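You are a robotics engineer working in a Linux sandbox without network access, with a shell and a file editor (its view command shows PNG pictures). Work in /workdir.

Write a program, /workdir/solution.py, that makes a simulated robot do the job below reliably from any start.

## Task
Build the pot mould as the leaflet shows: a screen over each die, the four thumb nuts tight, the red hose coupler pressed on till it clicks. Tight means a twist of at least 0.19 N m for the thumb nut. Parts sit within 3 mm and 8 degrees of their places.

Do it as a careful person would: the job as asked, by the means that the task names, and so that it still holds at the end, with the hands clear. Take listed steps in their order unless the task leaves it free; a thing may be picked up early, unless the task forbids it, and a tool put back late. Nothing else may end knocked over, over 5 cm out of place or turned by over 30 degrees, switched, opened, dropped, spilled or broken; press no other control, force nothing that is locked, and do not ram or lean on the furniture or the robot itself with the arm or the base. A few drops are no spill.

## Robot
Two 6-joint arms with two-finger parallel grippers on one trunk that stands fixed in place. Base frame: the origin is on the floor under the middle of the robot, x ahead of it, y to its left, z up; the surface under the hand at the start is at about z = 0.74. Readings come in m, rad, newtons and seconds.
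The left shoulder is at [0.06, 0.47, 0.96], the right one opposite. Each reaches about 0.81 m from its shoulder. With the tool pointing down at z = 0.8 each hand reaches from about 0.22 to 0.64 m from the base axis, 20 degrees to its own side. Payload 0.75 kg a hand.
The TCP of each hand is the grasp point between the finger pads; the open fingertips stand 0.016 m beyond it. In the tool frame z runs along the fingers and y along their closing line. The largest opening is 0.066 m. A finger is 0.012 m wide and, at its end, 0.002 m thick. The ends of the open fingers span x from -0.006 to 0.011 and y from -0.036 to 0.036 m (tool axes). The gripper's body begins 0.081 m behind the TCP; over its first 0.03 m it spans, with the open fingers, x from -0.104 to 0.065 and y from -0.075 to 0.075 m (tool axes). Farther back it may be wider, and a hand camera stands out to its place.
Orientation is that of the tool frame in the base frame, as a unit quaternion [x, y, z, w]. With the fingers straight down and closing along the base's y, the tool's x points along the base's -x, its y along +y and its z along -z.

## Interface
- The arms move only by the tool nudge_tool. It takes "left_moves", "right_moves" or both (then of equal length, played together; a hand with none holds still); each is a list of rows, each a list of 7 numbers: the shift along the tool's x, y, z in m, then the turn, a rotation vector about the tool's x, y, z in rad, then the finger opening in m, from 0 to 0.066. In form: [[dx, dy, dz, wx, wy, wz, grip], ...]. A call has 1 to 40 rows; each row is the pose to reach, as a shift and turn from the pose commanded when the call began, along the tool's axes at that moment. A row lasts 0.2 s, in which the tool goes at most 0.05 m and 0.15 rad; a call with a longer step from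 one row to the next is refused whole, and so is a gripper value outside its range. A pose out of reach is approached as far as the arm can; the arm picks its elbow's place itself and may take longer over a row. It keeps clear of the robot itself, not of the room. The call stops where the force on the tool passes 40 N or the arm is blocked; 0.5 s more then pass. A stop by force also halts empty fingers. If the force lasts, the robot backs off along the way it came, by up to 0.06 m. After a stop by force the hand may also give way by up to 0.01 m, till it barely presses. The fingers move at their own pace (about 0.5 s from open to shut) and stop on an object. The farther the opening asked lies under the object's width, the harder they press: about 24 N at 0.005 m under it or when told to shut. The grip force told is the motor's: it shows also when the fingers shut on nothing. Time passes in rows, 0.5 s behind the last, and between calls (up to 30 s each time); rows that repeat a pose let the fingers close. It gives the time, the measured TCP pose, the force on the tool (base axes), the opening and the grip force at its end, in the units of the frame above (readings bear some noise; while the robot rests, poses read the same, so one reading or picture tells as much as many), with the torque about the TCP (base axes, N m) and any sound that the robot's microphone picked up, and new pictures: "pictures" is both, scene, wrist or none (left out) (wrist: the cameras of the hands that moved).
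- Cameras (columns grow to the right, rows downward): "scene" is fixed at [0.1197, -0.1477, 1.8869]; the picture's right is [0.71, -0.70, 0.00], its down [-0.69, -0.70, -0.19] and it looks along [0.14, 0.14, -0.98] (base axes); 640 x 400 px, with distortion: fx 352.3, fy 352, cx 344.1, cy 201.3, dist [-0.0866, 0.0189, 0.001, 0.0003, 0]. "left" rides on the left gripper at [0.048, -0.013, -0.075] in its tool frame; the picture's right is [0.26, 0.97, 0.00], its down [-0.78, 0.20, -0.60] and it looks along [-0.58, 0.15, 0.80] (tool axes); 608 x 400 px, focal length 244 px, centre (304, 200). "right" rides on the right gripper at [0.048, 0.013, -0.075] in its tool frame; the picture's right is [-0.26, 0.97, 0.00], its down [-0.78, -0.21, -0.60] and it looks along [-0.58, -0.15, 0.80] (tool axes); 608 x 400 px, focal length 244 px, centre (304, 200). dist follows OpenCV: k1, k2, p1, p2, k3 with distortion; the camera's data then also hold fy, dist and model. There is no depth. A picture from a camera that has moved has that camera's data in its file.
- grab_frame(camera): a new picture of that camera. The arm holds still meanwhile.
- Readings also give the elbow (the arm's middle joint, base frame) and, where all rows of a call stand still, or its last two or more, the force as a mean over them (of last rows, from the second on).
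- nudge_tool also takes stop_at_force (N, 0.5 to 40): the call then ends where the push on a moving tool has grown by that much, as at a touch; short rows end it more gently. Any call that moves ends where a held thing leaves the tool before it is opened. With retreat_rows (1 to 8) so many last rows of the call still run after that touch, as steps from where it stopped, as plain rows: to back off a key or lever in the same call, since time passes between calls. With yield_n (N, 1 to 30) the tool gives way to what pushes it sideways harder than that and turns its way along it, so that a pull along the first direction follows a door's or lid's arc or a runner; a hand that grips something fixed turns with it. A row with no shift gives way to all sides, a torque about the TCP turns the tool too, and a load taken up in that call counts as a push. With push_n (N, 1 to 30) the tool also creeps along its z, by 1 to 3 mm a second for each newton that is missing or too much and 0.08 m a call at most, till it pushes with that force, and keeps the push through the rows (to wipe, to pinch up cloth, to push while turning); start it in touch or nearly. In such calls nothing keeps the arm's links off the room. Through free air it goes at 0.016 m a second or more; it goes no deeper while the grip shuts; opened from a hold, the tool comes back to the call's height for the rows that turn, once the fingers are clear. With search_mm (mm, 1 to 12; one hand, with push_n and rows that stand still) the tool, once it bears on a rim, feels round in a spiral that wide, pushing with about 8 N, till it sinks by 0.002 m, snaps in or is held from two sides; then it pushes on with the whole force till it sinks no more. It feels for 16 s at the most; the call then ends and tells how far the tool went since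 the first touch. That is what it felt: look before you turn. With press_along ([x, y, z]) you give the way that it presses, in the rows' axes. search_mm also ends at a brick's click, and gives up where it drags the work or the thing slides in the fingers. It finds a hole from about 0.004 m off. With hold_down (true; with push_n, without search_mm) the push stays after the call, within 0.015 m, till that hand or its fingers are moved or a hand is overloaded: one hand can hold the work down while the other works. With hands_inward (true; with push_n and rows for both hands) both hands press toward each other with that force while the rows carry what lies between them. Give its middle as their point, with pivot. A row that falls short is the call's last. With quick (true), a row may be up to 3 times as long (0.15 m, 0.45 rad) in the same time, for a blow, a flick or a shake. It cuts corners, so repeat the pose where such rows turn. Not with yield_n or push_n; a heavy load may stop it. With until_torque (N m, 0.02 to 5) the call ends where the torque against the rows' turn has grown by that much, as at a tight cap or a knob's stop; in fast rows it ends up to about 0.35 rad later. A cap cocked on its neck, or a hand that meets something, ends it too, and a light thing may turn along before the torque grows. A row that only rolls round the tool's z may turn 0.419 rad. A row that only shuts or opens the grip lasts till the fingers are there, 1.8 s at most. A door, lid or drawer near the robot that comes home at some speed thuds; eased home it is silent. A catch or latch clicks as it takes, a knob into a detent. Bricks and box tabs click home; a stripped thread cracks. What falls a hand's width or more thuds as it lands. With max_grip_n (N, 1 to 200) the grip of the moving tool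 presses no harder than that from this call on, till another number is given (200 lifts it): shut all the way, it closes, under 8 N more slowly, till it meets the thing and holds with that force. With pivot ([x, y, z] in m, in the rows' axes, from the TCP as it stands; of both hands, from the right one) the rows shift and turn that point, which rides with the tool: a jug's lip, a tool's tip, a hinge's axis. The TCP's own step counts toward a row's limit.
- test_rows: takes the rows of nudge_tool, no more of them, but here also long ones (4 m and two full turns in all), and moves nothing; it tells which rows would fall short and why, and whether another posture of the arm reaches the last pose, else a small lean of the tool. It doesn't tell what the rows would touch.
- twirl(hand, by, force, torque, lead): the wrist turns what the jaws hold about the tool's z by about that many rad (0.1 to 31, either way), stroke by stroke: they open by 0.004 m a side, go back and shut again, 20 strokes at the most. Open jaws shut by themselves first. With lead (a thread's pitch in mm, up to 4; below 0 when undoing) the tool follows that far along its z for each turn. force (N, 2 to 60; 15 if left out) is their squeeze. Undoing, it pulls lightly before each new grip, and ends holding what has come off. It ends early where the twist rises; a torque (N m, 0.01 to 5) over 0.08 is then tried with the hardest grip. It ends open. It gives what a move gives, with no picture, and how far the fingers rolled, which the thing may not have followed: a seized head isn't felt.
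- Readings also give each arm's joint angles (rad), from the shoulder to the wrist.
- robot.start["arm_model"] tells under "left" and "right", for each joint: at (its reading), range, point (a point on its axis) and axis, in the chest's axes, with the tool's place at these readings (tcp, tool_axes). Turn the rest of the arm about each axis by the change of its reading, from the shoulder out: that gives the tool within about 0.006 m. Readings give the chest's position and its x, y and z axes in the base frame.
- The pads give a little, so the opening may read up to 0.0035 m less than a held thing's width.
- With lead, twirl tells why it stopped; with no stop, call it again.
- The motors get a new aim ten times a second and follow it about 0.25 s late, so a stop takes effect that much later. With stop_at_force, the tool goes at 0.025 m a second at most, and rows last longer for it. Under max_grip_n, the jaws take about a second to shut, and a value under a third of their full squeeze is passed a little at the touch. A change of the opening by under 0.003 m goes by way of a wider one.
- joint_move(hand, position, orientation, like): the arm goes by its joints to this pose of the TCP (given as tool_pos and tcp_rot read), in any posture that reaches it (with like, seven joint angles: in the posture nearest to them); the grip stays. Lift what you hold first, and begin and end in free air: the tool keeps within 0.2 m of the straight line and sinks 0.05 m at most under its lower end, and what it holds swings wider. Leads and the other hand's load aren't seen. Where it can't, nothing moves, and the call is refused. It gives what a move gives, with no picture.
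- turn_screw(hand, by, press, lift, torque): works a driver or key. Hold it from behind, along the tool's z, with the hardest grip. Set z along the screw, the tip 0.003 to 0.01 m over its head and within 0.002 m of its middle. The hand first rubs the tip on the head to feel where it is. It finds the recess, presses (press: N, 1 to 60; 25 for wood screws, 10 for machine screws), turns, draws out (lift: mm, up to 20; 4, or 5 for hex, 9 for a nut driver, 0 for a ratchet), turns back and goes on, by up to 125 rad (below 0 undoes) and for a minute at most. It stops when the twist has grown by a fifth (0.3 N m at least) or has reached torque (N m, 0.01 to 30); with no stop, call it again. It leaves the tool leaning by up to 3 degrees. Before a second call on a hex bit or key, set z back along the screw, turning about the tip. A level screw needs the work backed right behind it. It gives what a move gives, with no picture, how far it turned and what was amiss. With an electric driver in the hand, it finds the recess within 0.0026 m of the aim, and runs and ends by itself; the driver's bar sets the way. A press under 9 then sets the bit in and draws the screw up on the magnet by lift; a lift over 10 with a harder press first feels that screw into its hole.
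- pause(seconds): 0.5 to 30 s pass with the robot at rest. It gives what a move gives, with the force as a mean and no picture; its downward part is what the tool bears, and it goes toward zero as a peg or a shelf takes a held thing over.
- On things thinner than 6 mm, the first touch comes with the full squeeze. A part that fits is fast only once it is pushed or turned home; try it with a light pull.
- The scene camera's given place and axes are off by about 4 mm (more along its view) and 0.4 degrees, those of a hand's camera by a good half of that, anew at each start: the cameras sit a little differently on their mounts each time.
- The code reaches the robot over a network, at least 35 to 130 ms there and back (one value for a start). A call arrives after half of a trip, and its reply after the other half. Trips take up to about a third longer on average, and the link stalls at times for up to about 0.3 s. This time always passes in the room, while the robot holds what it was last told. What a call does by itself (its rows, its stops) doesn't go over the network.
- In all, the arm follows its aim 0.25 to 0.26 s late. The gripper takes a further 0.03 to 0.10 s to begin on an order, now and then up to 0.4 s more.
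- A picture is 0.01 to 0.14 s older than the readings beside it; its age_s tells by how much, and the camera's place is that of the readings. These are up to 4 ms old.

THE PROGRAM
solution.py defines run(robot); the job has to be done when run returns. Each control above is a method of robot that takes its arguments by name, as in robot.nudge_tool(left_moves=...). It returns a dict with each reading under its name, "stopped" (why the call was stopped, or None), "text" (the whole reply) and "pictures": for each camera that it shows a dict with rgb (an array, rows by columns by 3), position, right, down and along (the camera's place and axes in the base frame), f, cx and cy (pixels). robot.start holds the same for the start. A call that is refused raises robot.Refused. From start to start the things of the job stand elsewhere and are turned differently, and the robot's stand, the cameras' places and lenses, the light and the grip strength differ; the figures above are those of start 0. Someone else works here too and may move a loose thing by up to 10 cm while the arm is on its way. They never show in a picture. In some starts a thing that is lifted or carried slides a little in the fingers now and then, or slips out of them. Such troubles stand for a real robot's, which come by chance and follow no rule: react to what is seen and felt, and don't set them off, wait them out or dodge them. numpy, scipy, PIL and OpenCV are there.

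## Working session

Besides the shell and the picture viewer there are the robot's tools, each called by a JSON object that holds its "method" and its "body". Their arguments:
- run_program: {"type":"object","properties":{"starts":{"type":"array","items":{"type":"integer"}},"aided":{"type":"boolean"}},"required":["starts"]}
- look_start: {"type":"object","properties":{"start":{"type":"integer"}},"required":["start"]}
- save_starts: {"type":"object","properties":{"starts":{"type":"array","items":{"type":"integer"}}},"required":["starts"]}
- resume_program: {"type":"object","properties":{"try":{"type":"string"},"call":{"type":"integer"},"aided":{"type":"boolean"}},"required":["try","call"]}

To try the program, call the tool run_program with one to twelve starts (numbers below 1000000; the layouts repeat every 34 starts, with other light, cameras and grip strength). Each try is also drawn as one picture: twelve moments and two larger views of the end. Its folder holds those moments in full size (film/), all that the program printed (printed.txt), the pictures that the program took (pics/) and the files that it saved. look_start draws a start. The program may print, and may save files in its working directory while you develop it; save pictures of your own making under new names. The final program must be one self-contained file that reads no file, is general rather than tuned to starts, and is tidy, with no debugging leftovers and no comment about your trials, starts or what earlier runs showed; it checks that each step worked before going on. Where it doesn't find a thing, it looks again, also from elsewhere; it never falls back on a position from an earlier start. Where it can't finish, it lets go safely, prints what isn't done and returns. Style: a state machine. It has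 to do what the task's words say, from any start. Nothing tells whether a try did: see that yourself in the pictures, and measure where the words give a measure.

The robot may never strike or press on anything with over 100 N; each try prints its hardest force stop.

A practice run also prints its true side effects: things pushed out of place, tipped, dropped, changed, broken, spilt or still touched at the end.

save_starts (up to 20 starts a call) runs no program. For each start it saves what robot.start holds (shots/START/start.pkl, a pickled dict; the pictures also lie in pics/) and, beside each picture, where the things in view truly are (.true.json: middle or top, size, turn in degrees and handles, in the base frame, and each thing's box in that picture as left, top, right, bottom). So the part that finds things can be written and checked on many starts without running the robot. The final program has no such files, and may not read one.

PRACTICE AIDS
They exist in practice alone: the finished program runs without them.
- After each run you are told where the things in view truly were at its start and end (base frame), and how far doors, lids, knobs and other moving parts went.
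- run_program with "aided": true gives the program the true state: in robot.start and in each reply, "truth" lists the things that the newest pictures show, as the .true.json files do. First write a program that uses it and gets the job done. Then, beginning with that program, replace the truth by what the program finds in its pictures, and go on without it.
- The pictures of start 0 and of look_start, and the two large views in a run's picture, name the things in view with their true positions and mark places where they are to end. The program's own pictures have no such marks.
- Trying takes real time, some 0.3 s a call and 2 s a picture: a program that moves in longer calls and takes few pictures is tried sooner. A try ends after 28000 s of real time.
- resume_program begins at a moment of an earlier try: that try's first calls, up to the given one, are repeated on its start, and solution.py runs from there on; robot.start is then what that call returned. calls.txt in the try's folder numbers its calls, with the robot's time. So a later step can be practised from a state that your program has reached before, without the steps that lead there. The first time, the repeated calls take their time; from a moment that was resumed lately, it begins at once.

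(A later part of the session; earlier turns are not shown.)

```bash
cd /workdir && cat src/30_picture.py
```

```text
# ---------------------------------------------------------------------------------------------
# Pictures and edge matching
# ---------------------------------------------------------------------------------------------

class Picture:
    """A picture with its camera's `frame`.

    `blind` marks the pixels of the robot, `known` those of known things, `slabs` the broad faces of
    known things on which a part may lie.
    """

    def __init__(self, data):
        self.rgb = data["rgb"]
        axes = np.array([data["right"], data["down"], data["along"]]).T
        self.frame = pose(data["position"], Rotation.from_matrix(axes).as_matrix())
        self.focal = np.array([data["f"], data.get("fy", data["f"])])
        self.centre = np.array([data["cx"], data["cy"]]) - 0.5
        self.distortion = data.get("dist")
        self.size = np.array(self.rgb.shape[1::-1])
        self.blind = np.zeros(self.rgb.shape[:2], np.uint8)
        self.blind[:3] = self.blind[-3:] = self.blind[:, :3] = self.blind[:, -3:] = 1
        self.known, self.slabs = np.zeros_like(self.blind), np.zeros_like(self.blind)
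        logs = cv2.GaussianBlur(np.log(self.rgb.astype(np.float32) + 25), (0, 0), 0.8)
        self.tones = logs @ np.float32([[1 / 3, 1 / 3, 1 / 3], [0.7, 0, -0.7], [0.5, -1, 0.5]]).T
        self.slopes = [cv2.Sobel(self.tones, cv2.CV_32F, dx, 1 - dx, scale=1 / 8) for dx in (1, 0)]

    def project(self, points):
        """Pixels of points that are given in the camera's frame."""
        flat = points[..., :2] / np.maximum(points[..., 2:], 5 * MM)
        if self.distortion is not None:
            k1, k2, p1, p2, k3 = self.distortion
            x, y = flat[..., 0], flat[..., 1]
            r = np.minimum(x * x + y * y, 2)
            gain = 1 + r * (k1 + r * (k2 + r * k3))
            flat = np.stack([x * gain + 2 * p1 * x * y + p2 * (r + 2 * x * x),
                             y * gain + 2 * p2 * x * y + p1 * (r + 2 * y * y)], -1)
        return flat * self.focal + self.centre

    def pixels(self, points):
        """Pixels of points that are given in the base frame."""
        return self.project(apply(inverse(self.frame), points))

    def cover(self, mask, points, rim=0):
        """Paint the convex hull of points in the camera's frame into the mask."""
        hull = cv2.convexHull(self.project(points).clip(-4000, 4000).round().astype(np.int32))
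        cv2.fillConvexPoly(mask, hull, 1)
        if rim:
            cv2.polylines(mask, [hull], True, 1, 2 * rim)

    @staticmethod
    def sample(image, pixels):
        if not pixels.size:
            return np.zeros(pixels.shape[:-1] + image.shape[2:], image.dtype)
        grid = np.float32(pixels if pixels.ndim == 3 else pixels[None])
        values = cv2.remap(image, grid, None, cv2.INTER_LINEAR, borderMode=cv2.BORDER_REPLICATE)
        return values if pixels.ndim == 3 else values[0]

    def shows(self, pixels):
        return self.sample(self.blind, pixels) == 0

    def contrast(self, pixels, normals):
        """Edge strength across each normal (N, 2) at its row of pixels (N, K, 2)."""
        gx, gy = (self.sample(slope, pixels) for slope in self.slopes)
        nx, ny = np.float32(normals).T[:, :, None, None]
        across, along = gx * nx + gy * ny, gx * ny - gy * nx
        return np.maximum(np.sqrt(np.einsum("ijk,ijk->ij", across, across))
                          - np.sqrt(np.einsum("ijk,ijk->ij", along, along)), 0)

    @cached_property
    def colours(self):
        """Masks of the kit's colours, judged against the table's own colour."""
        grid = np.mgrid[0.3:0.66:0.01, -0.5:0.5:0.01].reshape(2, -1).T
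        spots = self.pixels(np.c_[grid, np.full(len(grid), TABLE)])
        spots = spots[self.sample(self.blind | self.known | self.slabs, spots) == 0]
        table = np.median(self.sample(self.tones, spots) if len(spots) > 50 else self.tones[self.blind == 0], 0)
        light, warm, pink = np.moveaxis(self.tones - table, 2, 0)
        red = (warm > 0.06) & (pink > 0.025 + 0.35 * warm)
        brass = (warm > 0.28) & (pink < 0.1 * warm)
        blue = warm < -0.25
        plain = ~(red | brass | blue)
        busy = np.hypot(self.slopes[0][..., 0], self.slopes[1][..., 0]) > 0.025
        masks = {"red": red, "brass": brass, "blue": blue, "black": plain & (light < -0.36), "busy": busy,
                 "steel": plain & (busy | (light > 0.25) | (light < -0.25) | (pink > 0.013)),
                 "table": (abs(light) < 0.36) & (abs(warm) < 0.035) & (abs(pink) < 0.016)}
        return {name: np.float32(mask & (self.blind == 0)) for name, mask in masks.items()}

    def mask(self, colour):
        """Where a colour shows outside the known things. Slabs count as table; on them steel shows by its edges."""
        mask = self.colours[colour]
        if colour == "steel":
            edges = cv2.morphologyEx(self.colours["busy"] * (self.known == 0), cv2.MORPH_CLOSE, np.ones((19, 19)))
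            mask = np.where(self.slabs, edges, mask)
        return np.maximum(mask, self.slabs * (colour == "table")) * (self.known == 0)


class Contour:
    """The edge points of a shape that a picture can show, for a pose in the camera's frame."""

    def __init__(self, picture, shape, relative, screens=(), most=500):
        self.picture = picture
        samples, outline = shape.edges(inverse(relative)[:3, 3])
        points = apply(relative, samples[:, :3])
        pixels = picture.project(points)
        tangents = (picture.project(points + 1e-5 * samples[:, 3:6] @ relative[:3, :3].T) - pixels) / 1e-5
        scale = np.linalg.norm(tangents, axis=1) + 1e-9
        weights = np.minimum(scale * samples[:, 12] / 3, 1) * np.where(outline, 1, 0.4)
        keep = np.flatnonzero((points[:, 2] > 0.02) & picture.shows(pixels))
        for other, other_relative in screens:
            if len(keep):
                back = inverse(other_relative)
                keep = keep[~other.hides(back[:3, 3], apply(back, points[keep]))]
        self.share = weights[keep].sum() / (weights.sum() + 1e-9)
        stride = len(keep) / most
        if stride > 1:
            keep, weights = keep[(np.arange(most) * stride).astype(int)], weights * stride
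        self.points, self.weights = samples[keep, :3], weights[keep]
        self.normals = np.c_[tangents[keep, 1], -tangents[keep, 0]] / scale[keep, None]
        self.amount = self.weights.sum()

    @classmethod
    def of_lines(cls, picture, lines, relative):
        """A contour made of straight lines (N, 2, 3) that are all in view."""
        contour, count = cls.__new__(cls), 24
        along = np.linspace(0.1, 0.9, count)[:, None]
        tangents = np.diff(picture.project(apply(relative, lines)), axis=1)[:, 0]
        normals = tangents[:, ::-1] * (1, -1) / np.linalg.norm(tangents, axis=1)[:, None]
        contour.picture, contour.normals = picture, np.repeat(normals, count, 0)
        contour.points = np.vstack([a + along * (b - a) for a, b in lines])
        contour.weights, contour.amount = np.ones(len(contour.points)), len(contour.points)
        return contour

    def scores(self, pixels):
        """How well the contour lies on edges for each of K placements (N, K, 2)."""
        contrast = self.picture.contrast(pixels, self.normals)
        return self.weights @ (self.picture.shows(pixels) * contrast / (contrast + 0.03)) / self.amount

    def measure(self, relative, reach):
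        """Each point's distance to the likeliest edge, its weight, and its rate with the pose."""
        points = apply(relative, self.points)
        steps = np.arange(-reach - 1, reach + 1.01, 0.5)
        pixels = self.picture.project(points)[:, None] + self.normals[:, None] * steps[:, None]
        profile = self.picture.contrast(pixels, self.normals)
        inner = profile[:, 2:-2]
        peaks = (inner >= profile[:, 1:-3]) & (inner > profile[:, 3:-1]) & self.picture.shows(pixels[:, 2:-2])
        merit = peaks * inner / (inner + 0.03) * np.exp(-(steps[2:-2] / reach) ** 2)
        best, rows = merit.argmax(1) + 2, np.arange(len(points))
        before, peak, after = (profile[rows, best + k] for k in (-2, 0, 2))
        gaps = steps[best] + np.clip((before - after) / np.minimum(before - 2 * peak + after, -1e-6) / 2, -0.5, 0.5)
        weights = self.weights * (merit.max(1) > 0) * peak ** 2 / (peak ** 2 + 0.012 ** 2)
        pull = np.c_[self.normals, -(self.normals * points[:, :2]).sum(1) / points[:, 2]]
        pull = pull * self.picture.focal[0] / points[:, 2:] @ relative[:3, :3]
        return gaps, weights, np.c_[pull, np.cross(self.points, pull)]

    def equations(self, relative, reach):
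        """Robust normal equations for a nudge of the pose."""
        gaps, weights, rates = self.measure(relative, reach)
        weights = weights / (1 + (gaps / (0.6 * reach)) ** 2) ** 2 / (0.5 * reach) ** 2
        return rates.T @ (rates * weights[:, None]), rates.T @ (weights * gaps)

    def quality(self, relative, all_round=False):
        """The share of the contour that lies on an edge; `all_round`, edges of every direction must do so."""
        gaps, weights, _ = self.measure(relative, 2)
        slack = 0.5 + 0.25 * MM * self.picture.focal[0] / norm(relative[:3, 3])
        matches = weights * np.exp(-0.5 * (gaps / slack) ** 2)
        quality = float(matches.sum() / self.amount)
        if all_round:
            facing = (self.normals @ disc(1, sides=16)[:8].T) ** 4
            return min(quality, 0.2 + ((matches @ facing + quality) / (self.weights @ facing + 1)).min())
        return quality


def fit_alone(picture, shape, frame, covariance, screens=(), reaches=(4, 3, 3, 2, 2, 1.5)):
    """Fit one shape with the camera held fixed. Gives its pose, the quality and the share in view."""
    start = relative = inverse(picture.frame) @ frame
    prior = np.linalg.inv(covariance + 1e-12 * np.eye(6))
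    for count, reach in enumerate(reaches):
        if count % 3 == 0:
            contour = Contour(picture, shape, relative, screens, most=250)
            if contour.amount < 3:
                return frame, 0.0, 0.0
        matrix, vector = contour.equations(relative, reach)
        relative = nudged(relative, np.linalg.solve(matrix + prior, vector - prior @ between(start, relative)))
    return picture.frame @ relative, contour.quality(relative, all_round=True), contour.share


def sweep(picture, shape, frames, offsets, screens=(), keep=1):
    """Try each pose at each offset (base frame) and give the best few poses."""
    found = []
    for frame in frames:
        contour = Contour(picture, shape, inverse(picture.frame) @ frame, screens, most=110)
        if contour.amount > 3 and contour.share > 0.15:
            points = apply(frame, np.vstack([contour.points, contour.points.mean(0)]))
            pixels = picture.pixels(points)[:, None]
            rates = (picture.pixels(points[:, None] + np.eye(3) * 1e-5) - pixels) / 1e-5
            common = np.float32(picture.pixels(points[-1] + offsets) - pixels[-1])
            own = np.float32(offsets) @ np.float32(rates[:-1] - rates[-1])
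            scores = contour.scores(np.float32(pixels[:-1]) + common + own)
            found.append((scores.max(), shifted(frame, *offsets[scores.argmax()])))
    return [frame for _, frame in sorted(found, key=lambda entry: -entry[0])[:keep]]


def level_grid(reach, step):
    line = np.linspace(-reach, reach, 2 * int(np.ceil(reach / step)) + 1)
    return np.stack(np.meshgrid(line, line, [0.0]), -1).reshape(-1, 3)


def freedom(kind, frame, pivot, spread):
    """The covariance of a nudge of a part that may shift, and turn about a pivot, in its parent's axes."""
    root = adjoint(inverse(frame) @ pose(pivot)) * spread
    root[5] *= kind.folds > 0
    return root @ root.T


def resting_freedom(kind, frame, shift, turn=10 * DEG):
    """For a part at rest. One that is not upright may lie a little unevenly, one that is propped very much so."""
    uneven = np.array([1.5 * MM, 3 * DEG, 3 * DEG]) * (4 if kind.propped(frame) else lean_of(frame) > 2 * DEG)
    return freedom(kind, frame, kind.middle(frame), np.r_[shift, shift, uneven, turn])


def held_freedom(kind, frame):
    """For a part between the fingers; `frame` is in the tool's."""
    return freedom(kind, frame, PINCH, np.r_[1.5 * MM, 0.4 * MM, 1.5 * MM, 1 * DEG, 2.5 * DEG, 1 * DEG])


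# ---------------------------------------------------------------------------------------------
# Finding things
# ---------------------------------------------------------------------------------------------

WORK_AREA = np.mgrid[0.16:0.86:0.003, -0.82:0.82:0.003].transpose(1, 2, 0)
BLOBS = {"bar": (5, 35, 0.12), "die": (17, 9, 0.35), "nut": (18, 7, 0.33), "coupler": (7, 6, 0.03),
         "screen": (18, 11, 0.33)}     # height of the colour and blur in mm, least share of it


@dataclass
class Sighting:
    kind: Kind
    frame: np.ndarray
    merit: float


def likeliest(sightings):
    return max(sightings, key=lambda sighting: sighting.merit, default=Sighting(None, None, 0.0))


def find_plate(picture):
    starts = [pose((x, y, TABLE), rot_z(yaw * DEG))
              for x in (0.42, 0.58) for y in (-0.24, -0.08, 0.08, 0.24) for yaw in (-8, -4, 0, 4, 8)]
    fits = [fit_alone(picture, PLATE, frame, resting_freedom(BASE, frame, 10 * MM))
            for frame in sweep(picture, PLATE, starts, level_grid(0.08, 3 * MM), keep=6)]
    frame, quality, _ = max(fits, key=lambda fit: fit[1], default=(None, 0, 0))
    return Sighting(BASE, frame, quality)


def find_leaflet(picture, plate):
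    """The pose of the leaflet's foot in the frame of the plate, behind which it stands."""
    starts = [plate @ pose((0.21, y, 0), rot_z(yaw * DEG)) for y in (-0.16, 0, 0.16) for yaw in range(-21, 22, 3)]
    fits = [fit_alone(picture, LEAFLET, frame, resting_freedom(BASE, frame, 10 * MM))
            for frame in sweep(picture, LEAFLET, starts, level_grid(0.08, 4 * MM), keep=4)]
    frame, quality, _ = max(fits, key=lambda fit: fit[1], default=(None, 0, 0))
    return inverse(plate) @ frame if quality > 0.3 else None


def colour_spots(picture, family):
    """Places on the table where the picture shows the family's colour outside the known things."""
    height, blur, least = BLOBS[family]
    colour = kinds_of(family)[0].colour
    places = np.dstack([WORK_AREA, np.full(WORK_AREA.shape[:2], TABLE + height * MM)])
    pixels = picture.pixels(places)
    plan = picture.sample(picture.mask(colour), pixels)
    hidden = np.float32(picture.known | picture.blind)
    table = picture.sample(np.maximum(picture.mask("table"), 0.5 * hidden), pixels)
    share = cv2.GaussianBlur(plan, (0, 0), blur / 3) - 0.6 * cv2.GaussianBlur(plan, (0, 0), blur)
    peaks = (share > least) & (share == cv2.dilate(share, np.ones((9, 9))))
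    peaks = np.argwhere(peaks & (cv2.GaussianBlur(table, (0, 0), 12) > 0.25))
    peaks = sorted(peaks, key=lambda at: -share[tuple(at)])[:2 * COUNTS[family] + 3]
    return [np.r_[WORK_AREA[tuple(at)], TABLE] for at in peaks]


def colour_merit(picture, kind, frame):
    """How far the part's pixels have its colour, and those round it the table's (0 to 1)."""
    relative = inverse(picture.frame) @ frame
    body, painted = np.zeros_like(picture.blind), np.zeros_like(picture.blind)
    for solid in kind.shape.solids:
        picture.cover(body, apply(relative, solid.corners))
        picture.cover(painted, apply(relative, solid.corners), rim=2)
    free = (picture.blind == 0) & (picture.known == 0)
    inside = (body > 0) & free
    around = (cv2.dilate(painted, np.ones((5, 5))) > painted) & free
    if not inside.any() or not around.any():
        return 0.0
    colour, usual = {"bar": ("blue", 0.55), "coupler": ("red", 0.04), "screen": ("steel", 0.7)}.get(
        kind.family, (kind.colour, 0.85))
    return float(min(picture.mask(colour)[inside].mean() / usual, 1)
                 * min(1.5 * picture.mask("table")[around].mean(), 1))


def bar_poses(picture, kind, place):
    """Poses at any height and lean, seen against the table near a place, in which a bar covers the spare blue."""
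    face = np.mgrid[-25:26:10, -126:127:9, 9:10].reshape(3, -1).T * MM
    face = face[kind.shape.hides(100 * UP, face - 5 * MM * UP)]
    gain = picture.mask("blue") - (1 - picture.colours["blue"]) * (picture.blind == 0) * np.float32(0.7)
    eye, view, random = picture.frame[:3, 3], inverse(picture.frame), np.random.default_rng(0)
    centre, span = np.r_[place[:2], 0.04, 0, 0, 0], np.array([0.15, 0.15, 0.04, 1.6, 0.3, 0.6])
    found = []
    for _ in range(4):
        guesses = centre + span * random.uniform(-1, 1, (3000, 6))
        for spread in np.geomspace(0.25, 0.02, 14):
            rots = Rotation.from_euler("ZXY", guesses[:, 3:]).as_matrix()
            places = np.insert(guesses[:, :2], 2, TABLE, axis=1)
            places += (eye - places) * guesses[:, 2:3].clip(0, 0.08) / (eye[2] - TABLE)
            points = apply(view, face @ rots.transpose(0, 2, 1) + places[:, None])
            areas = ((eye - places) * rots[..., 2]).sum(1, keepdims=True) / points[..., 2].clip(0.05) ** 3
            best = np.argsort(-(picture.sample(gain, picture.project(points)) * areas.clip(0)).sum(1))[:25]
            guesses = np.repeat(guesses[best], 20, 0) + spread * random.normal(size=(500, 6)) * span.clip(max=0.6)
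        found.append(pose(places[best[0]], rots[best[0]]))
    return found


def with_lookalikes(kind, frames):
    """These poses, and for a bar also those one window farther along, which fit nearly as well."""
    shifts = COLUMNS if kind.family == "bar" else [0]
    return [frame @ pose((0, shift * MM, 0)) for frame, shift in product(frames, shifts)]
```

```bash
cd /workdir && cat src/60_plan.py
```

```text
# ---------------------------------------------------------------------------------------------
# Planning: which arm takes which part, how, and by which way
# ---------------------------------------------------------------------------------------------

CRUISE = TABLE + 0.095      # clear of everything on the table and on the mould
STAND_EDGE, STAND_TOP = 0.19, 0.84      # the robot keeps its hands out of the room behind and below these
RELAY_COST = 2.5
LEVEL = 0.14                # the slant up to which the fingers count as side by side

# Joint angles that a planned pose keeps within, and the stretch before them over which it grows costly.
EASY_LOW = np.array([-2.0, -1.5, 0.42, -2.5, 0.28, -2.85])
EASY_HIGH = np.array([2.0, 1.24, 2.8, 2.5, 2.1, 2.85])
EASY_STRETCH = np.array([0.3, 0.17, 0.45, 1.2, 0.35, 1.2])


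def lattice(xs, ys, zs):
    return np.array(list(product(xs, ys, zs))) * MM


def finger_section(z):
    """Points round a finger at this place along it, y counted from its pad."""
    sections = np.array([(-59, -28, 25, 7, 34), (-52, -25, 27, 6, 32), (-44, -22, 26.5, 5.5, 29),
                         (-36, -19, 20, 4.5, 24), (-23, -14.5, 16.5, 3.7, 18.5), (15.6, -1, 8.6, 0, 2.3)])
    low, high, inner, outer = (np.interp(z, sections[:, 0], column) for column in sections.T[1:])
    xs, ys = (np.linspace(a, b, int((b - a) / 8) + 2) for a, b in ((low, high), (inner, outer)))
    return np.vstack([lattice(xs[1:-1], (inner, outer), [z]), lattice((low, high), ys, [z])])


FINGER_POINTS = np.vstack([finger_section(z) for z in np.linspace(15.6, -59, 16)])
BODY_POINTS = np.vstack([lattice((-28, 28), range(-75, 76, 15), (-81, -115)),
                         lattice((38, 47, 57, 66), (-26, -17, -9, 0), (-66, -75, -83, -92)),
                         lattice((-105, -82, -60), range(-26, 27, 13), (-100, -145))])


def hand_points(arm, opening):
    """Points on the hand's surface in the tool frame."""
    return np.vstack(both_fingers(FINGER_POINTS, opening) + [BODY_POINTS * (1, arm.sign, 1)])


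@dataclass(frozen=True, eq=False)
class Grip:
    tool: np.ndarray        # the tool's pose in the part's frame
    width: float
    cost: float
    margin: float = 16 * MM

    @property
    def opening(self):
        return min(self.width + self.margin, WIDE)


def release_opening(kind, width):
    return width + (3.5 if kind.family == "bar" else 10) * MM


def grips(place, width, tilts, cost=0.0, yaw=0):
    return [Grip(hand_pose(np.array(place) * MM, yaw * DEG, tilt * DEG), width * MM, cost + ((tilt - 15) / 35) ** 2)
            for tilt in tilts]


def bar_grips(web):
    """Across the bar, near enough to its middle for it to stay level, or on a web between two windows."""
    across = [grip for back in (0, 15, 28, 38)
              for grip in grips((0, -back, 5), 56.7, (0, 15, 25, 33, 40, 44, 48), (back / 28) ** 3, 90)]
    return across + [grip for y in (PITCH / 2, -PITCH / 2) for grip in grips((0, y, 5.5), web, (15, 30, 38, 45), 1)]


def cone_grips(height, width, square):
    """Above the centre of mass; far away, leaning near the top; a square part also askew, past its corners."""
    steep = (38, 43, 46, 49, 52, 55)
    found = grips((0, 0, height), width, (0, 15, 25, 33, 40)) + grips((0, 0, height + 5), width - 1.5, steep, 0.7)
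    for yaw, (depth, cost) in product((-28, -14, 14, 28, 45) * square, ((8, 2), (5, 6))):
        place = rot_z(yaw * DEG) @ (depth, 0, height + 5)
        found += grips(place, width - 1.5 + abs(yaw) / 4.5, steep, cost + abs(yaw) / 10, yaw)
    return found


GRIPS = {ROUND_DIE: cone_grips(22, 31.1, False),
         SQUARE_DIE: cone_grips(22, 27.9, True),
         ROUND_SCREEN: cone_grips(25, 35.5, False),
         SQUARE_SCREEN: cone_grips(25, 32, True),
         ROUND_BAR: bar_grips(14.1),
         SQUARE_BAR: bar_grips(18.6),
         NUT: grips((0, 0, 19.5), 27.2, (22, 30, 38)) + grips((0, 0, 22.5), 27.2, (43, 47, 51), 0.5),
         COUPLER: grips((0, 0, 20), 20.4, (15, 25, 33, 40)) + grips((0, 0, 37), 11.2, (33, 40, 44, 48, 52), 1)}


def toppled_grips(kind, top, foot):
    """From the side of its top or of its foot, each with a height on its axis and its width there; or by its ends."""
    found = [Grip(hand_pose(height * MM * UP, 0, sign * tilt * DEG), width * MM, 0.0)
             for (height, width), tilts in ((top, range(42, 100, 6)), (foot, range(102, 163, 6)))
             for sign, tilt in product((1, -1), tilts)]
    lying = pose(kind.height / 2 * UP, rot_y(-90 * DEG))
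    found += [Grip(lying @ hand_pose((0, 0, 0), yaw * DEG, tilt * DEG), kind.height, 3.0)
              for yaw, tilt in product((90, -90), (-40, -20, 0, 20, 40) if kind.folds else [0])]
    return [replace(grip, tool=grip.tool @ pose(3 * MM * UP)) for grip in found]


TOPPLED_GRIPS = {kind: toppled_grips(kind, top, foot) for kind, top, foot in (
    (ROUND_DIE, (18, 32.5), (11, 34.5)), (SQUARE_DIE, (18, 29.5), (11, 31.5)),
    (ROUND_SCREEN, (23, 36.5), (1, 52.2)), (SQUARE_SCREEN, (23, 33.5), (1, 49.2)),
    (NUT, (21, 27.2), (5, 17.3)), (COUPLER, (21, 20.4), (7, 23.8)))}


def tight_grips(kind):
    """For a part that is wedged in: barely open, a little along its axis, or not so deep."""
    return [replace(grip, tool=shifted(grip.tool, z=along * MM) @ pose(-back * MM * UP), margin=6 * MM,
                    cost=min(grip.cost, 1) + 4 + (abs(along) + back) / 10)
            for grip, along, back in product(GRIPS[kind] + TOPPLED_GRIPS.get(kind, []), (0, 4, -4), (0, 3))
            if along == 0 or grip not in GRIPS[kind]]


def alike(kind):
    """The turns about its axis that leave a part the same."""
    count = kind.folds or 24
    return [pose(rot=rot_z(2 * np.pi * k / count)) for k in range(count)]


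@dataclass
class Plan:
    cost: float = np.inf
    arm: Arm = None
    thing: Thing = None
    grip: Grip = None
    slot: Slot = None
    setbacks: int = 0


def cheapest(plans):
    return min(plans, key=lambda plan: plan.cost, default=Plan())


class Planner:
    """Makes one decision on the world as it is believed now. `part` is the one to be handled."""

    def __init__(self, world, part=None, as_filled=()):
        self.world, self.part = world, part
        things = world.standing() + [Thing(slot.kind, world.seat(slot), None) for slot in as_filled]
        self.obstacles = [(thing, inverse(thing.frame)) for thing in things if thing is not part]
        self.leaflet = None if world.leaflet is None else world.plate.frame @ world.leaflet
        self.known = {}

    # Poses

    def gap_to_things(self, points):
        points = points[points[:, 2] < CRUISE]
        gap = 0.05
        for thing, back in self.obstacles:
            near = points[np.hypot(*(points - thing.middle).T[:2]) < thing.kind.radius + 0.03]
            if len(near):
                gap = min(gap, thing.kind.shape.gaps(apply(back, near)).min())
        return gap

    def gap_to_leaflet(self, points):
        return np.inf if self.leaflet is None else LEAFLET_ROOM.gaps(apply(inverse(self.leaflet), points)).min()

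    def crowding(self, arm, tool, opening, brush=0.0):
        """The cost of the hand's nearness to things, the leaflet, the stand and, fingertips aside, the table."""
        local = hand_points(arm, opening)
        points = apply(tool, local)
        if points[:, 2].min() < TABLE - 2 * MM:
            return np.inf
        gap = min(self.gap_to_things(points) + brush, self.gap_to_leaflet(points),
                  np.maximum(points[:, 0] - STAND_EDGE, points[:, 2] - STAND_TOP).min(),
                  points[local[:, 2] < -0.02, 2].min() - TABLE)
        return np.inf if gap < 0 else 3 * max(1 - gap / (12 * MM), 0) ** 3

    @staticmethod
    def strain(arm, tool, slant=LEVEL):
        """The cost of a pose's nearness to the ends of the arm's range, and of a slant of the closing line."""
        if tool[2, 2] > -0.5 or abs(tool[2, 1]) > slant:
            return np.inf
        joints = arm.solve(tool)
        room = np.minimum(joints - EASY_LOW, EASY_HIGH - joints) / EASY_STRETCH
        if room.min() < 0:
            return np.inf
        hanging = max(joints[1] + 0.015 - JOINT_HIGH[1], 0)     # only its sag takes the shoulder so far
        return (3 * (np.clip(1 - room, 0, 1) ** 2).sum() + 0.03 * (joints[3] ** 2 + joints[5] ** 2)
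                + 150 * hanging + 20 * max(abs(tool[2, 1]) - LEVEL, 0))

    def distrust(self, tool):
        """The cost of a pose's nearness to those at which taking a part has failed."""
        steps = [between(tool, other) for other in self.world.misgrasps if norm((tool - other)[:3, 3]) < 0.06]
        return sum(3 * np.exp(-(norm(step[:3]) / 0.03) ** 2 - (norm(step[3:]) / 0.4) ** 2) for step in steps)

    def cost(self, arm, tool, opening):
        return self.strain(arm, tool) + self.crowding(arm, tool, opening)

    def stance(self, arm, frame, kind, tool, opening, slant=LEVEL, brush=0.0):
        """The best of the like ways to hold a part at `frame`: its cost and the tool in the part's frame."""
        tools = [turn @ tool for turn in alike(kind)]
        best = (np.inf, tool)
        strains = [self.strain(arm, frame @ tool, slant) for tool in tools]
        for strain, tool in sorted(zip(strains, tools), key=lambda pair: pair[0]):
            if strain >= best[0]:
                break
            cost = strain + self.crowding(arm, frame @ tool, opening, brush) + self.distrust(frame @ tool)
            if cost < best[0]:
                best = (cost, tool)
        return best

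    # Ways

    @staticmethod
    def moving_points(arm):
        """Points of the hand and of what it holds, in the tool frame."""
        held = [apply(arm.held.frame, arm.held.kind.shape.samples[::3, :3])] if arm.held else []
        return np.vstack([hand_points(arm, arm.opening)] + held)

    def retreat(self, points, gap):
        """The shift that draws the points back from the leaflet until they keep this gap."""
        shift = np.zeros(3)
        while self.gap_to_leaflet(points + shift) < gap:
            shift -= 5 * MM * self.leaflet[:3, 0]
        return shift

    @staticmethod
    def eased(arm, tool):
        """A pose in free air, drawn in or raised until the arm takes it easily."""
        for _ in range(60):
            joints = arm.solve(tool)
            if joints[2] < 0.6:
                tool = pose(-4 * MM * rot_z(joints[0])[:, 0]) @ tool
            elif joints[4] < 0.28 or abs(joints[3]) > 2.5:
                tool = shifted(tool, z=8 * MM)
            else:
                break
        return tool

    def aloft(self, arm, tool):
        """The pose raised until the hand and what it holds are at cruising height, clear of the leaflet."""
        local = self.moving_points(arm)
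        tool = self.eased(arm, shifted(tool, z=max(CRUISE - apply(tool, local)[:, 2].min(), 0)))
        return self.eased(arm, pose(self.retreat(apply(tool, local), 8 * MM)) @ tool)

    def route(self, arm, goal):
        """Poses that swing the hand to the goal, changing its heading, reach, height, yaw and tilt evenly.

        Each is drawn back as far as any pose on the way between its two neighbours needs to pass the leaflet.
        """
        def polar(tool):
            wrist = apply(tool, -HAND * UP)
            (yaw, tilt), heading = hand_angles(tool), arm.heading(wrist)
            reach = norm((wrist - arm.shoulder)[:2])
            return np.array([heading, reach, apply(tool, PINCH)[2], wrap(yaw - heading), tilt])

        def swung(heading, reach, height, turn, tilt):
            tool = hand_pose((0, 0, height), heading + turn, tilt)
            shift = arm.shoulder + rot_z(heading)[:, 0] * reach - apply(tool, -HAND * UP)
            return self.eased(arm, shifted(tool, *shift[:2]))

        start, end, local = polar(arm.tool), polar(goal), self.moving_points(arm)
        legs = int((abs(end - start) / (0.15, 0.08, 0.08, 0.26, 0.13)).max()) + 1
        tools = [arm.tool] + [swung(*at) for at in np.linspace(start, end, 3 * legs + 1)[1:-1]] + [goal]
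        retreats = [self.retreat(apply(tool, local), LEAFLET_BERTH) for tool in tools]
        stops = []
        for index in range(0, len(tools), 3):
            retreat = max(retreats[max(index - 3, 0):index + 4], key=norm)
            if retreat.any() or 0 < index < 3 * legs:
                stops.append(self.eased(arm, pose(retreat) @ tools[index]))
        return stops + [goal]

    def stroke(self, arm, place, tilt, opening):
        """The longest run of falling yaws over which the hand can turn about a place at this tilt."""
        yaws = arm.heading(place) + np.arange(112, -113, -7) * DEG
        runs = groupby(yaws, lambda yaw: self.cost(arm, hand_pose(place, yaw, tilt), opening) < 2.2)
        return max((list(run) for easy, run in runs if easy), key=len, default=[])

    # Plans

    def setting(self, arm, tool, width, slot):
        """The best stance for letting go of a part in its slot."""
        frame = shifted(self.world.seat(slot), z=slot.drop)
        return self.stance(arm, frame, slot.kind, tool, release_opening(slot.kind, width))

    def setting_cost(self, arm, grip, slot):
        if (arm, grip, slot) not in self.known:
            self.known[arm, grip, slot] = self.setting(arm, grip.tool, grip.width, slot)[0]
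        return self.known[arm, grip, slot]

    def takings(self, frame, kind, arms, tight=False):
        """All ways to take up a part that rests at `frame`, as plans without a slot. `tight` ones may brush things."""
        plans = []
        choice = tight_grips(kind) if tight else TOPPLED_GRIPS[kind] if kind.toppled(frame) else GRIPS[kind]
        for arm, grip in product(arms, choice):
            if norm((frame[:3, 3] - arm.shoulder)[:2]) < 0.85:
                cost, tool = self.stance(arm, frame, kind, grip.tool, grip.opening, 0.45 + 0.25 * tight, 4 * MM * tight)
                if cost < np.inf:
                    cost += grip.cost + (0.4 + 0.6 * self.part.failures) * arm.parked
                    plans.append(Plan(cost, arm, self.part, replace(grip, tool=tool)))
        return sorted(plans, key=lambda plan: plan.cost)

    def direct(self, takings, slot):
        best = Plan()
        for plan in takings:
            if plan.cost < best.cost:
                cost = plan.cost + self.setting_cost(plan.arm, plan.grip, slot)
                best = cheapest([best, replace(plan, cost=cost, slot=slot)])
        return best

    def spare_slots(self, kind, arms, near, most):
        """Free spots on the table, those first that suit these arms and lie near a place."""
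        def awkwardness(spot):
            return max(abs(norm((spot - arm.shoulder)[:2]) - 0.45) for arm in arms) + 0.2 * norm(spot - near)
        foot = kind.shape.solids[0].samples[::4, :3]
        slots, taken = [], set()
        for spot in sorted(self.world.table, key=awkwardness):
            if len(taken) < most and all(norm(spot - other) > 0.03 for other in taken):
                for yaw in {0: [0], 2: range(0, 180, 20), 4: [0, 45]}[kind.folds]:
                    frame = pose(spot, rot_z(yaw * DEG))
                    points = apply(frame, foot)
                    room = min(self.gap_to_things(points), self.gap_to_leaflet(points))
                    if room > 14 * MM and self.world.bears(apply(frame, 0.5 * foot[::6])):
                        slots.append(Slot(kind, inverse(self.world.plate.frame) @ frame, spare=True))
                        taken.add(tuple(spot))
        return slots

    def resting(self, arm, tool, width, spares, limit=np.inf):
        """A plan to put down a part that is held so: upright, nearly so, or lying where it can be stood up."""
        kind, options = self.part.kind, [(0.0, slot) for slot in spares]
        spots = list(dict.fromkeys(tuple(self.world.seat(slot)[:3, 3]) for slot in spares))[:3 * bool(kind.leans)]
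        for spot, tilt, yaw in product(np.array(spots), range(-54, 55, 6), range(0, 360, 30)):
            rot = (hand_pose(spot, yaw * DEG, tilt * DEG) @ inverse(tool))[:3, :3]
            lean = lean_of(rot) / DEG
            if lean < 17 or abs(lean - kind.leans[0]) < 17:
                slot = Slot(kind, inverse(self.world.plate.frame) @ kind.resting(spot, rot), spare=True)
                options.append((min(0.5 + (lean / 12) ** 2, 8 + ((lean - kind.leans[0]) / 12) ** 2), slot))
        best = Plan(limit)
        for cost, slot in sorted(options, key=lambda option: option[0]):
            lying = kind.toppled(slot.frame)
            if cost + 3 * lying < best.cost:
                cost += self.setting(arm, tool, width, slot)[0]
                if lying and cost + 3 < best.cost:
                    takings = self.takings(self.world.seat(slot), kind, [arm])
                    cost += cheapest(plan for plan in takings if plan.grip.tool[2, 2] < -0.45).cost - 3
                best = cheapest([best, Plan(cost + 3 * lying, slot=slot)])
        return best

    def resting_slot(self, arm):
        """A free spot where the arm can put down what it holds, if there is one."""
        spares = self.spare_slots(self.part.kind, [arm], arm.tool[:3, 3], 12)
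        return self.resting(arm, inverse(self.part.frame), arm.opening, spares).slot

    def righting(self, takings):
        """A plan that stands a toppled part up, or lays it down so that this is easier."""
        spares = {arm: self.spare_slots(self.part.kind, [arm], self.part.place, 3) for arm in self.world.arms}
        best = Plan()
        for plan in sorted(takings, key=lambda plan: plan.grip.tool[2, 2]):
            if plan.cost < best.cost:
                rest = self.resting(plan.arm, plan.grip.tool, plan.grip.width, spares[plan.arm], best.cost - plan.cost)
                if rest.slot:
                    best = replace(plan, cost=plan.cost + rest.cost, slot=rest.slot)
        return best

    def relay(self, takings, slot, best):
        """A plan that puts the part where it can be taken anew for the slot, if one beats the best."""
        for first, second in product(self.world.arms, repeat=2):
            own = [plan for plan in takings if plan.arm is first]
            if not own or own[0].cost + RELAY_COST >= best.cost:
                continue
            least = RELAY_COST + min(grip.cost + self.setting_cost(second, grip, slot) for grip in GRIPS[slot.kind])
            if own[0].cost + least >= best.cost:
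                continue
            for spare in self.spare_slots(slot.kind, (first, second), self.part.place, 8):
                leg = self.direct(own, spare)
                if leg.cost + least < best.cost:
                    rest = self.direct(self.takings(self.world.seat(spare), slot.kind, [second]), slot)
                    best = cheapest([best, replace(leg, cost=leg.cost + RELAY_COST + rest.cost)])
        return best

    def clearing(self, place):
        """A plan that takes the part out of the way of a place."""
        if self.part.toppled:
            return self.righting(self.own_takings)
        return cheapest(self.direct([plan for plan in self.own_takings if plan.arm is arm], spare)
                        for arm in self.world.arms
                        for spare in self.spare_slots(self.part.kind, [arm], self.part.place, 12)
                        if norm(self.world.seat(spare)[:3, 3] - place) > self.part.kind.radius + 0.08)

    @cached_property
    def own_takings(self):
        return self.takings(self.part.frame, self.part.kind, self.world.arms)

    def freeing(self):
        """A plan that takes a part out of a tight spot and puts it down in the open."""
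        return self.righting(self.takings(self.part.frame, self.part.kind, self.world.arms, tight=True)[:20])

    def plan(self, slot, due):
        """How to get the part on its way to the slot; one that is not yet due stays on the table."""
        if self.part.toppled:
            return self.righting(self.own_takings)
        return self.relay(self.own_takings, slot, self.direct(self.own_takings, slot) if due else Plan())
```

```bash
cd /workdir && cat src/00_head.py; cat src/40_arm.py; grep -n "LEAFLET" src/*.py; ls dev; cat dev/build.sh
```

```text
"""Build the pot mould with two arms."""

from copy import copy
from dataclasses import dataclass, replace
from enum import Enum, auto
from functools import cached_property
from itertools import chain, groupby, product

import cv2
import numpy as np
from scipy.spatial.transform import Rotation

MM = 0.001
DEG = np.pi / 180
UP = np.array([0.0, 0.0, 1.0])
TABLE = 0.74


# ---------------------------------------------------------------------------------------------
# Arms
# ---------------------------------------------------------------------------------------------

UPPER_ARM, UPPER_KINK, FOREARM, HAND = 0.30586, 0.1961, 0.3, 0.1997
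JOINT_LOW = np.array([-3.0, -1.8, 0.36, -3.0, 0.1, -3.03])
JOINT_HIGH = np.array([3.0, 1.215, 3.0, 3.0, 2.18, 3.03])
STIFFNESS = np.array([240.0, 240, 240, 80, 80, 80])     # N m per rad
WIDE = 0.066
DOWN = np.diag([-1.0, 1.0, -1.0])
PINCH = np.array([3.7, 0, 14.5]) * MM       # where the fingertips meet a part, in the tool frame

# How far an arm may differ from its readings: shoulder place and tilt, joint zeros, link lengths,
# sag of the three lifting joints, the hand's seat on the wrist, and a stray that is new in each posture.
STRAY = np.array([0.5 * MM] * 3 + [0.15 * DEG] * 3)
ARM_SPREAD = np.r_[[5 * MM] * 3, [0.003] * 2, 0.012, 0.012, 0.02, 0.04, 0.04, 0.06, [1.5 * MM] * 2,
                   [0.008] * 3, [1.5 * MM] * 3, [0.005] * 2, STRAY]


class Trouble(Exception):
    """A step did not work out."""


def hand_pose(place, yaw, tilt):
    """The tool with its fingertips at a place, leaning by `tilt` from straight down toward `yaw`."""
    return pose(place, rot_z(yaw) @ rot_y(-tilt) @ DOWN) @ pose(-PINCH)


def hand_angles(frame):
    yaw = np.arctan2(-frame[0, 1], frame[1, 1])
    return yaw, np.arctan2(-frame[2, 0], -frame[2, 2])


def sag(joints):
    """How far the joints hang from their aims."""
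    return np.array([0, 0.010 + 0.015 * np.sin(joints[1] + UPPER_KINK), 0.010, 0, 0, 0])


def slack(joints):
    """How far the joints trail their aims."""
    return np.array([0.004, 0, 0, 0.002, 0.003, 0.0045]) + 0.62 * sag(joints)


class Arm:
    """One arm: its calibrated kinematics, its camera and its moves, which are made in joint space.

    `joints` are the angles as read, `aim` the commanded ones. Poses are true ones unless they are
    called nominal.
    """

    def __init__(self, robot, side, belief):
        self.robot, self.side, self.belief = robot, side, belief
        self.sign = 1 if side == "left" else -1
        start = robot.start
        self.shoulder = np.round(np.add(start["chest position"], start["arm_model"][side]["point"][1]), 3)
        self.mount = pose((0.048, -0.0127 * self.sign, -0.075),
                          rot_z(self.sign * 165.16 * DEG) @ rot_y(36.65 * DEG) @ rot_z(-90 * DEG))
        self.block = belief.add(ARM_SPREAD)
        self.errors = np.zeros(len(ARM_SPREAD))
        self.senses = np.array([-self.sign, 1, 1, -self.sign, 1, -self.sign])
        self.trim = np.zeros(6)
        self.drift = np.inf             # how far the aim may be from the robot's own, in mm
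        self.held = None
        self.load = self.hold = 0.0     # the held part's weight, and the opening at which it was last seen
        self.parked = False
        self.heard = ""
        self.read(start)
        self.aim = self.goal = self.joints
        self.grip = self.opening

    # Kinematics

    def forward(self, joints, errors=None):
        """The tool's pose at these readings: the nominal one, or with the given errors."""
        e = np.zeros(len(ARM_SPREAD)) if errors is None else errors
        q = joints + e[5:11]
        q[[1, 2, 4]] += e[13:16] * np.sin([q[1] + UPPER_KINK, q[1] + q[2], q[1] + q[2] + q[4]])
        turn = rot_of((e[3], e[4], 0)) @ rot_z(q[0])
        elbow = self.shoulder + e[:3] + turn @ rot_y(q[1] + UPPER_KINK)[:, 2] * (UPPER_ARM + e[11])
        turn = turn @ rot_y(q[1] + q[2])
        wrist = pose(elbow + turn[:, 2] * (FOREARM + e[12]), turn @ rot_z(q[3]) @ rot_y(q[4]) @ rot_z(q[5]))
        return nudged(wrist, np.r_[e[16:19] + HAND * UP, e[19:21], 0] + e[21:])

    def nominal_joints(self, frame):
        """Joint angles for a nominal pose; beyond reach the elbow's bend goes on below zero."""
        wrist = frame[:3, 3] - HAND * frame[:3, 2] - self.shoulder
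        cosine = (wrist @ wrist - UPPER_ARM ** 2 - FOREARM ** 2) / (2 * UPPER_ARM * FOREARM)
        bend = np.arccos(np.clip(cosine, -1, 1))
        heading = np.arctan2(wrist[1], wrist[0])
        lift = (np.arctan2(np.hypot(*wrist[:2]), wrist[2])
                - np.arctan2(FOREARM * np.sin(bend), UPPER_ARM + FOREARM * np.cos(bend)))
        m = (rot_z(heading) @ rot_y(lift + bend)).T @ frame[:3, :3]
        return np.array([heading, lift - UPPER_KINK, bend + UPPER_KINK - max(cosine - 1, 0),
                         np.arctan2(m[1, 2], m[0, 2]), np.arccos(np.clip(m[2, 2], -1, 1)),
                         np.arctan2(m[2, 1], -m[2, 0])])

    def solve(self, frame):
        """The readings at which the tool truly has this pose."""
        joints = self.nominal_joints(frame)
        for _ in range(3):
            slip = inverse(self.forward(joints, self.errors)) @ self.forward(joints)
            joints = self.nominal_joints(frame @ slip)
        return joints

    def jacobian(self, joints):
        """The TCP's velocity and spin (base frame) for each joint's turn."""
        here = self.forward(joints)
        steps = [between(here, self.forward(joints + 1e-5 * unit)) / 1e-5 for unit in np.eye(6)]
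        return np.kron(np.eye(2), here[:3, :3]) @ np.array(steps).T

    @property
    def tool(self):
        return self.forward(self.joints, self.errors)

    def camera_frame(self, errors):
        return self.forward(self.joints, errors) @ self.mount

    def heading(self, place):
        return np.arctan2(place[1] - self.shoulder[1], place[0] - self.shoulder[0])

    # Readings

    def read(self, reply):
        joints = np.delete(reply[self.side + "_joint angles"], 2) * self.senses
        miss = reply[self.side + "_tool_pos"] - self.forward(joints)[:3, 3]
        rates = self.jacobian(joints)[:3]
        self.joints = joints + rates.T @ np.linalg.solve(rates @ rates.T + 0.1 * np.eye(3), miss)
        self.opening = min(reply[self.side + "_width"], WIDE)
        trace(self, reply=reply)
        self.force = np.array(reply[self.side + "_force"])
        self.moment = np.array(reply[self.side + "_moment"])
        self.heard += str(reply.get("heard", ""))

    def wait(self):
        self.read(self.robot.pause(seconds=0.5))

    def picture(self):
        """A new picture of the hand's camera with the fingers masked."""
        self.wait()
        picture = Picture(self.robot.grab_frame(camera=self.side)["pictures"][self.side])
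        self.errors[-6:] = 0
        self.belief.reset(self.block[-6:], np.diag(STRAY ** 2))
        picture.frame = self.camera_frame(self.errors)
        for piece in FINGER_PIECES:
            for points in both_fingers(piece, self.opening):
                picture.cover(picture.blind, apply(inverse(self.mount), points), rim=4)
        return picture

    def fit_mount(self):
        """Find the camera's place on the hand from the outline of the fingertips. True if it fits."""
        picture = Picture(self.robot.grab_frame(camera=self.side)["pictures"][self.side])
        lines = np.vstack(both_fingers(FINGER_OUTLINE, self.opening))
        contour = Contour.of_lines(picture, lines, inverse(self.mount))
        prior = np.diag(np.array([3 * MM] * 3 + [0.002] * 3) ** -2)
        fits = []
        for offset in level_grid(2 * MM, 2 * MM):
            relative = inverse(self.mount) @ pose(offset)
            for reach in (8, 8, 6, 6, 4, 4, 3, 2, 2):
                matrix, vector = contour.equations(relative, reach)
                so_far = between(inverse(self.mount), relative)
                relative = nudged(relative, np.linalg.solve(matrix + prior, vector - prior @ so_far))
            fits.append((contour.quality(relative), relative))
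        quality, relative = max(fits, key=lambda fit: fit[0])
        log("mount", self.side, "%.2f" % quality, between(self.mount, inverse(relative)) * 1e3)
        if quality > 0.75:
            self.mount = inverse(relative)
        return quality > 0.75

    # Moves

    def divided(self, start, stops, shift, turn):
        """Joint angles that lead from the start through the stops in steps of at most this size."""
        rows = [start]
        for stop in stops:
            frames = [self.forward(joints) for joints in np.linspace(rows[-1], stop, 4)]
            steps = [between(a, b) for a, b in zip(frames, frames[1:])]
            need = 3 * max(max(norm(step[:3]) / shift, norm(step[3:]) / turn) for step in steps)
            rows += list(np.linspace(rows[-1], stop, int(need) + 2)[1:])
        return rows[1:]

    def command(self, aims):
        """Send these motor aims as rows."""
        aims = self.divided(self.aim, np.clip(aims, JOINT_LOW, JOINT_HIGH), 0.049, 0.148)
        while aims:
            origin, rows = self.forward(self.aim), []
            while aims and len(rows) < 40 and (not rows or norm(rows[-1][3:6]) < 2.6):
                self.aim = aims.pop(0)
                trace(self)
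                rows.append([*between(origin, self.forward(self.aim)).tolist(), self.grip])
            reply = self.robot.nudge_tool(**{self.side + "_moves": rows})
            self.read(reply)
            self.drift += 0.02
            note(self, reply)
            if reply["stopped"] or "out of reach" in reply["text"]:
                self.aim, self.drift = self.joints - sag(self.joints), np.inf
                raise Trouble(f"the {self.side} arm fell short: {reply['stopped'] or 'out of reach'}")

    def sync(self):
        """In free air, command the present pose outright. A stop of either arm leaves both aims unknown."""
        joints = np.clip(self.joints - sag(self.joints), JOINT_LOW, JOINT_HIGH)
        frame, self.drift = self.forward(joints), 0.0
        self.read(self.robot.joint_move(
            hand=self.side, position=frame[:3, 3].tolist(), like=np.insert(joints * self.senses, 2, 0).tolist(),
            orientation=Rotation.from_matrix(frame[:3, :3]).as_quat().tolist()))
        self.aim = joints

    def follow(self, goals, pace=1.0, press=0.0):
        """Lead the joints through these readings, allowing for sag, slack and load; press down in N."""
        goals = np.array(self.divided(self.joints, goals, 0.045 * pace, 0.135 * max(pace, 0.5)))
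        ways = np.clip(np.diff(goals, axis=0, prepend=[self.joints]) / 0.002, -1, 1)
        self.command([goal - sag(goal) + way * slack(goal) - self.trim
                      + self.jacobian(goal)[2] * (self.load - press) / STIFFNESS for goal, way in zip(goals, ways)])
        self.goal = goals[-1]

    def go(self, *frames, pace=1.0, press=0.0):
        self.follow([self.solve(frame) for frame in frames], pace, press)

    def slide(self, frame, pace):
        """Go to a pose along a straight line."""
        step = between(self.tool, frame)
        shares = np.linspace(0, 1, int(max(norm(step[:3]) / 0.02, norm(step[3:]) / 0.12)) + 2)[1:]
        self.go(*[nudged(self.tool, share * step) for share in shares], pace=pace)

    def learn(self, gain):
        """In free air, trim the aim by part of what the joints fell short."""
        self.trim = np.clip(self.trim + gain * (self.joints - self.goal), -0.02, 0.02)

    def miss(self, frame):
        return apply(self.tool, PINCH) - apply(frame, PINCH)

    def settle(self, frame, tolerance, tries=4):
        for _ in range(tries):
            self.slide(frame, 0.3)
            self.learn(0.5)
            log("  settle", self.miss(frame) * 1e3)
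            if norm(self.miss(frame) * (1, 1, 0.5)) < tolerance:
                break

        self.grip = float(np.clip(opening, 0, WIDE))
        self.command([self.aim])


src/20_parts.py:18:LEAFLET = Shape(Solid(4, 268, box(1, 209), box(1, 209, x=158), step=6))
src/20_parts.py:19:LEAFLET_ROOM = Solid(0, 278, box(115, 219, x=105), box(33, 219, x=187))     # with its stand and a margin
src/20_parts.py:20:LEAFLET_BERTH = 35 * MM                                                     # kept beyond that by a passing hand
src/30_picture.py:257:    fits = [fit_alone(picture, LEAFLET, frame, resting_freedom(BASE, frame, 10 * MM))
src/30_picture.py:258:            for frame in sweep(picture, LEAFLET, starts, level_grid(0.08, 4 * MM), keep=4)]
src/60_plan.py:155:        return np.inf if self.leaflet is None else LEAFLET_ROOM.gaps(apply(inverse(self.leaflet), points)).min()
src/60_plan.py:255:        retreats = [self.retreat(apply(tool, local), LEAFLET_BERTH) for tool in tools]
a1.py
a10.py
a11.py
a12.py
a13.py
a2.py
a3.py
a4.py
a5.py
a6.py
a7.py
a8.py
a9.py
ar.sh
build.sh
clean.py
debug.py
ed.py
ends.py
exp10.py
exp11.py
exp12.py
exp13.py
exp2.py
exp3.py
exp4.py
exp5.py
exp6.py
exp7.py
exp8.py
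exp9.py
exp_base.py
exp_head.py
fit0.py
fit1.py
fit2.py
good_030.py
kin.py
layouts.py
lg.sh
mont.py
nuts.py
ortho.py
pics.py
replay.py
show.py
stats.py
t1.py
t_33.py
t_any.py
t_col.py
t_det.py
t_drift.py
t_leaf.py
t_leaf2.py
t_leaf3.py
t_p2.py
t_p3.py
t_p4.py
t_plan.py
t_right.py
t_route.py
t_shut.py
t_slack.py
t_stroke.py
t_top.py
t_x.py
#!/bin/bash
# build.sh [experiment.py]: development build
cd /workdir
cat src/00_head.py dev/debug.py src/[1-9]*.py "$@" > solution.py
(cd tmp; python3 -c "exec(open('../solution.py').read())")
```

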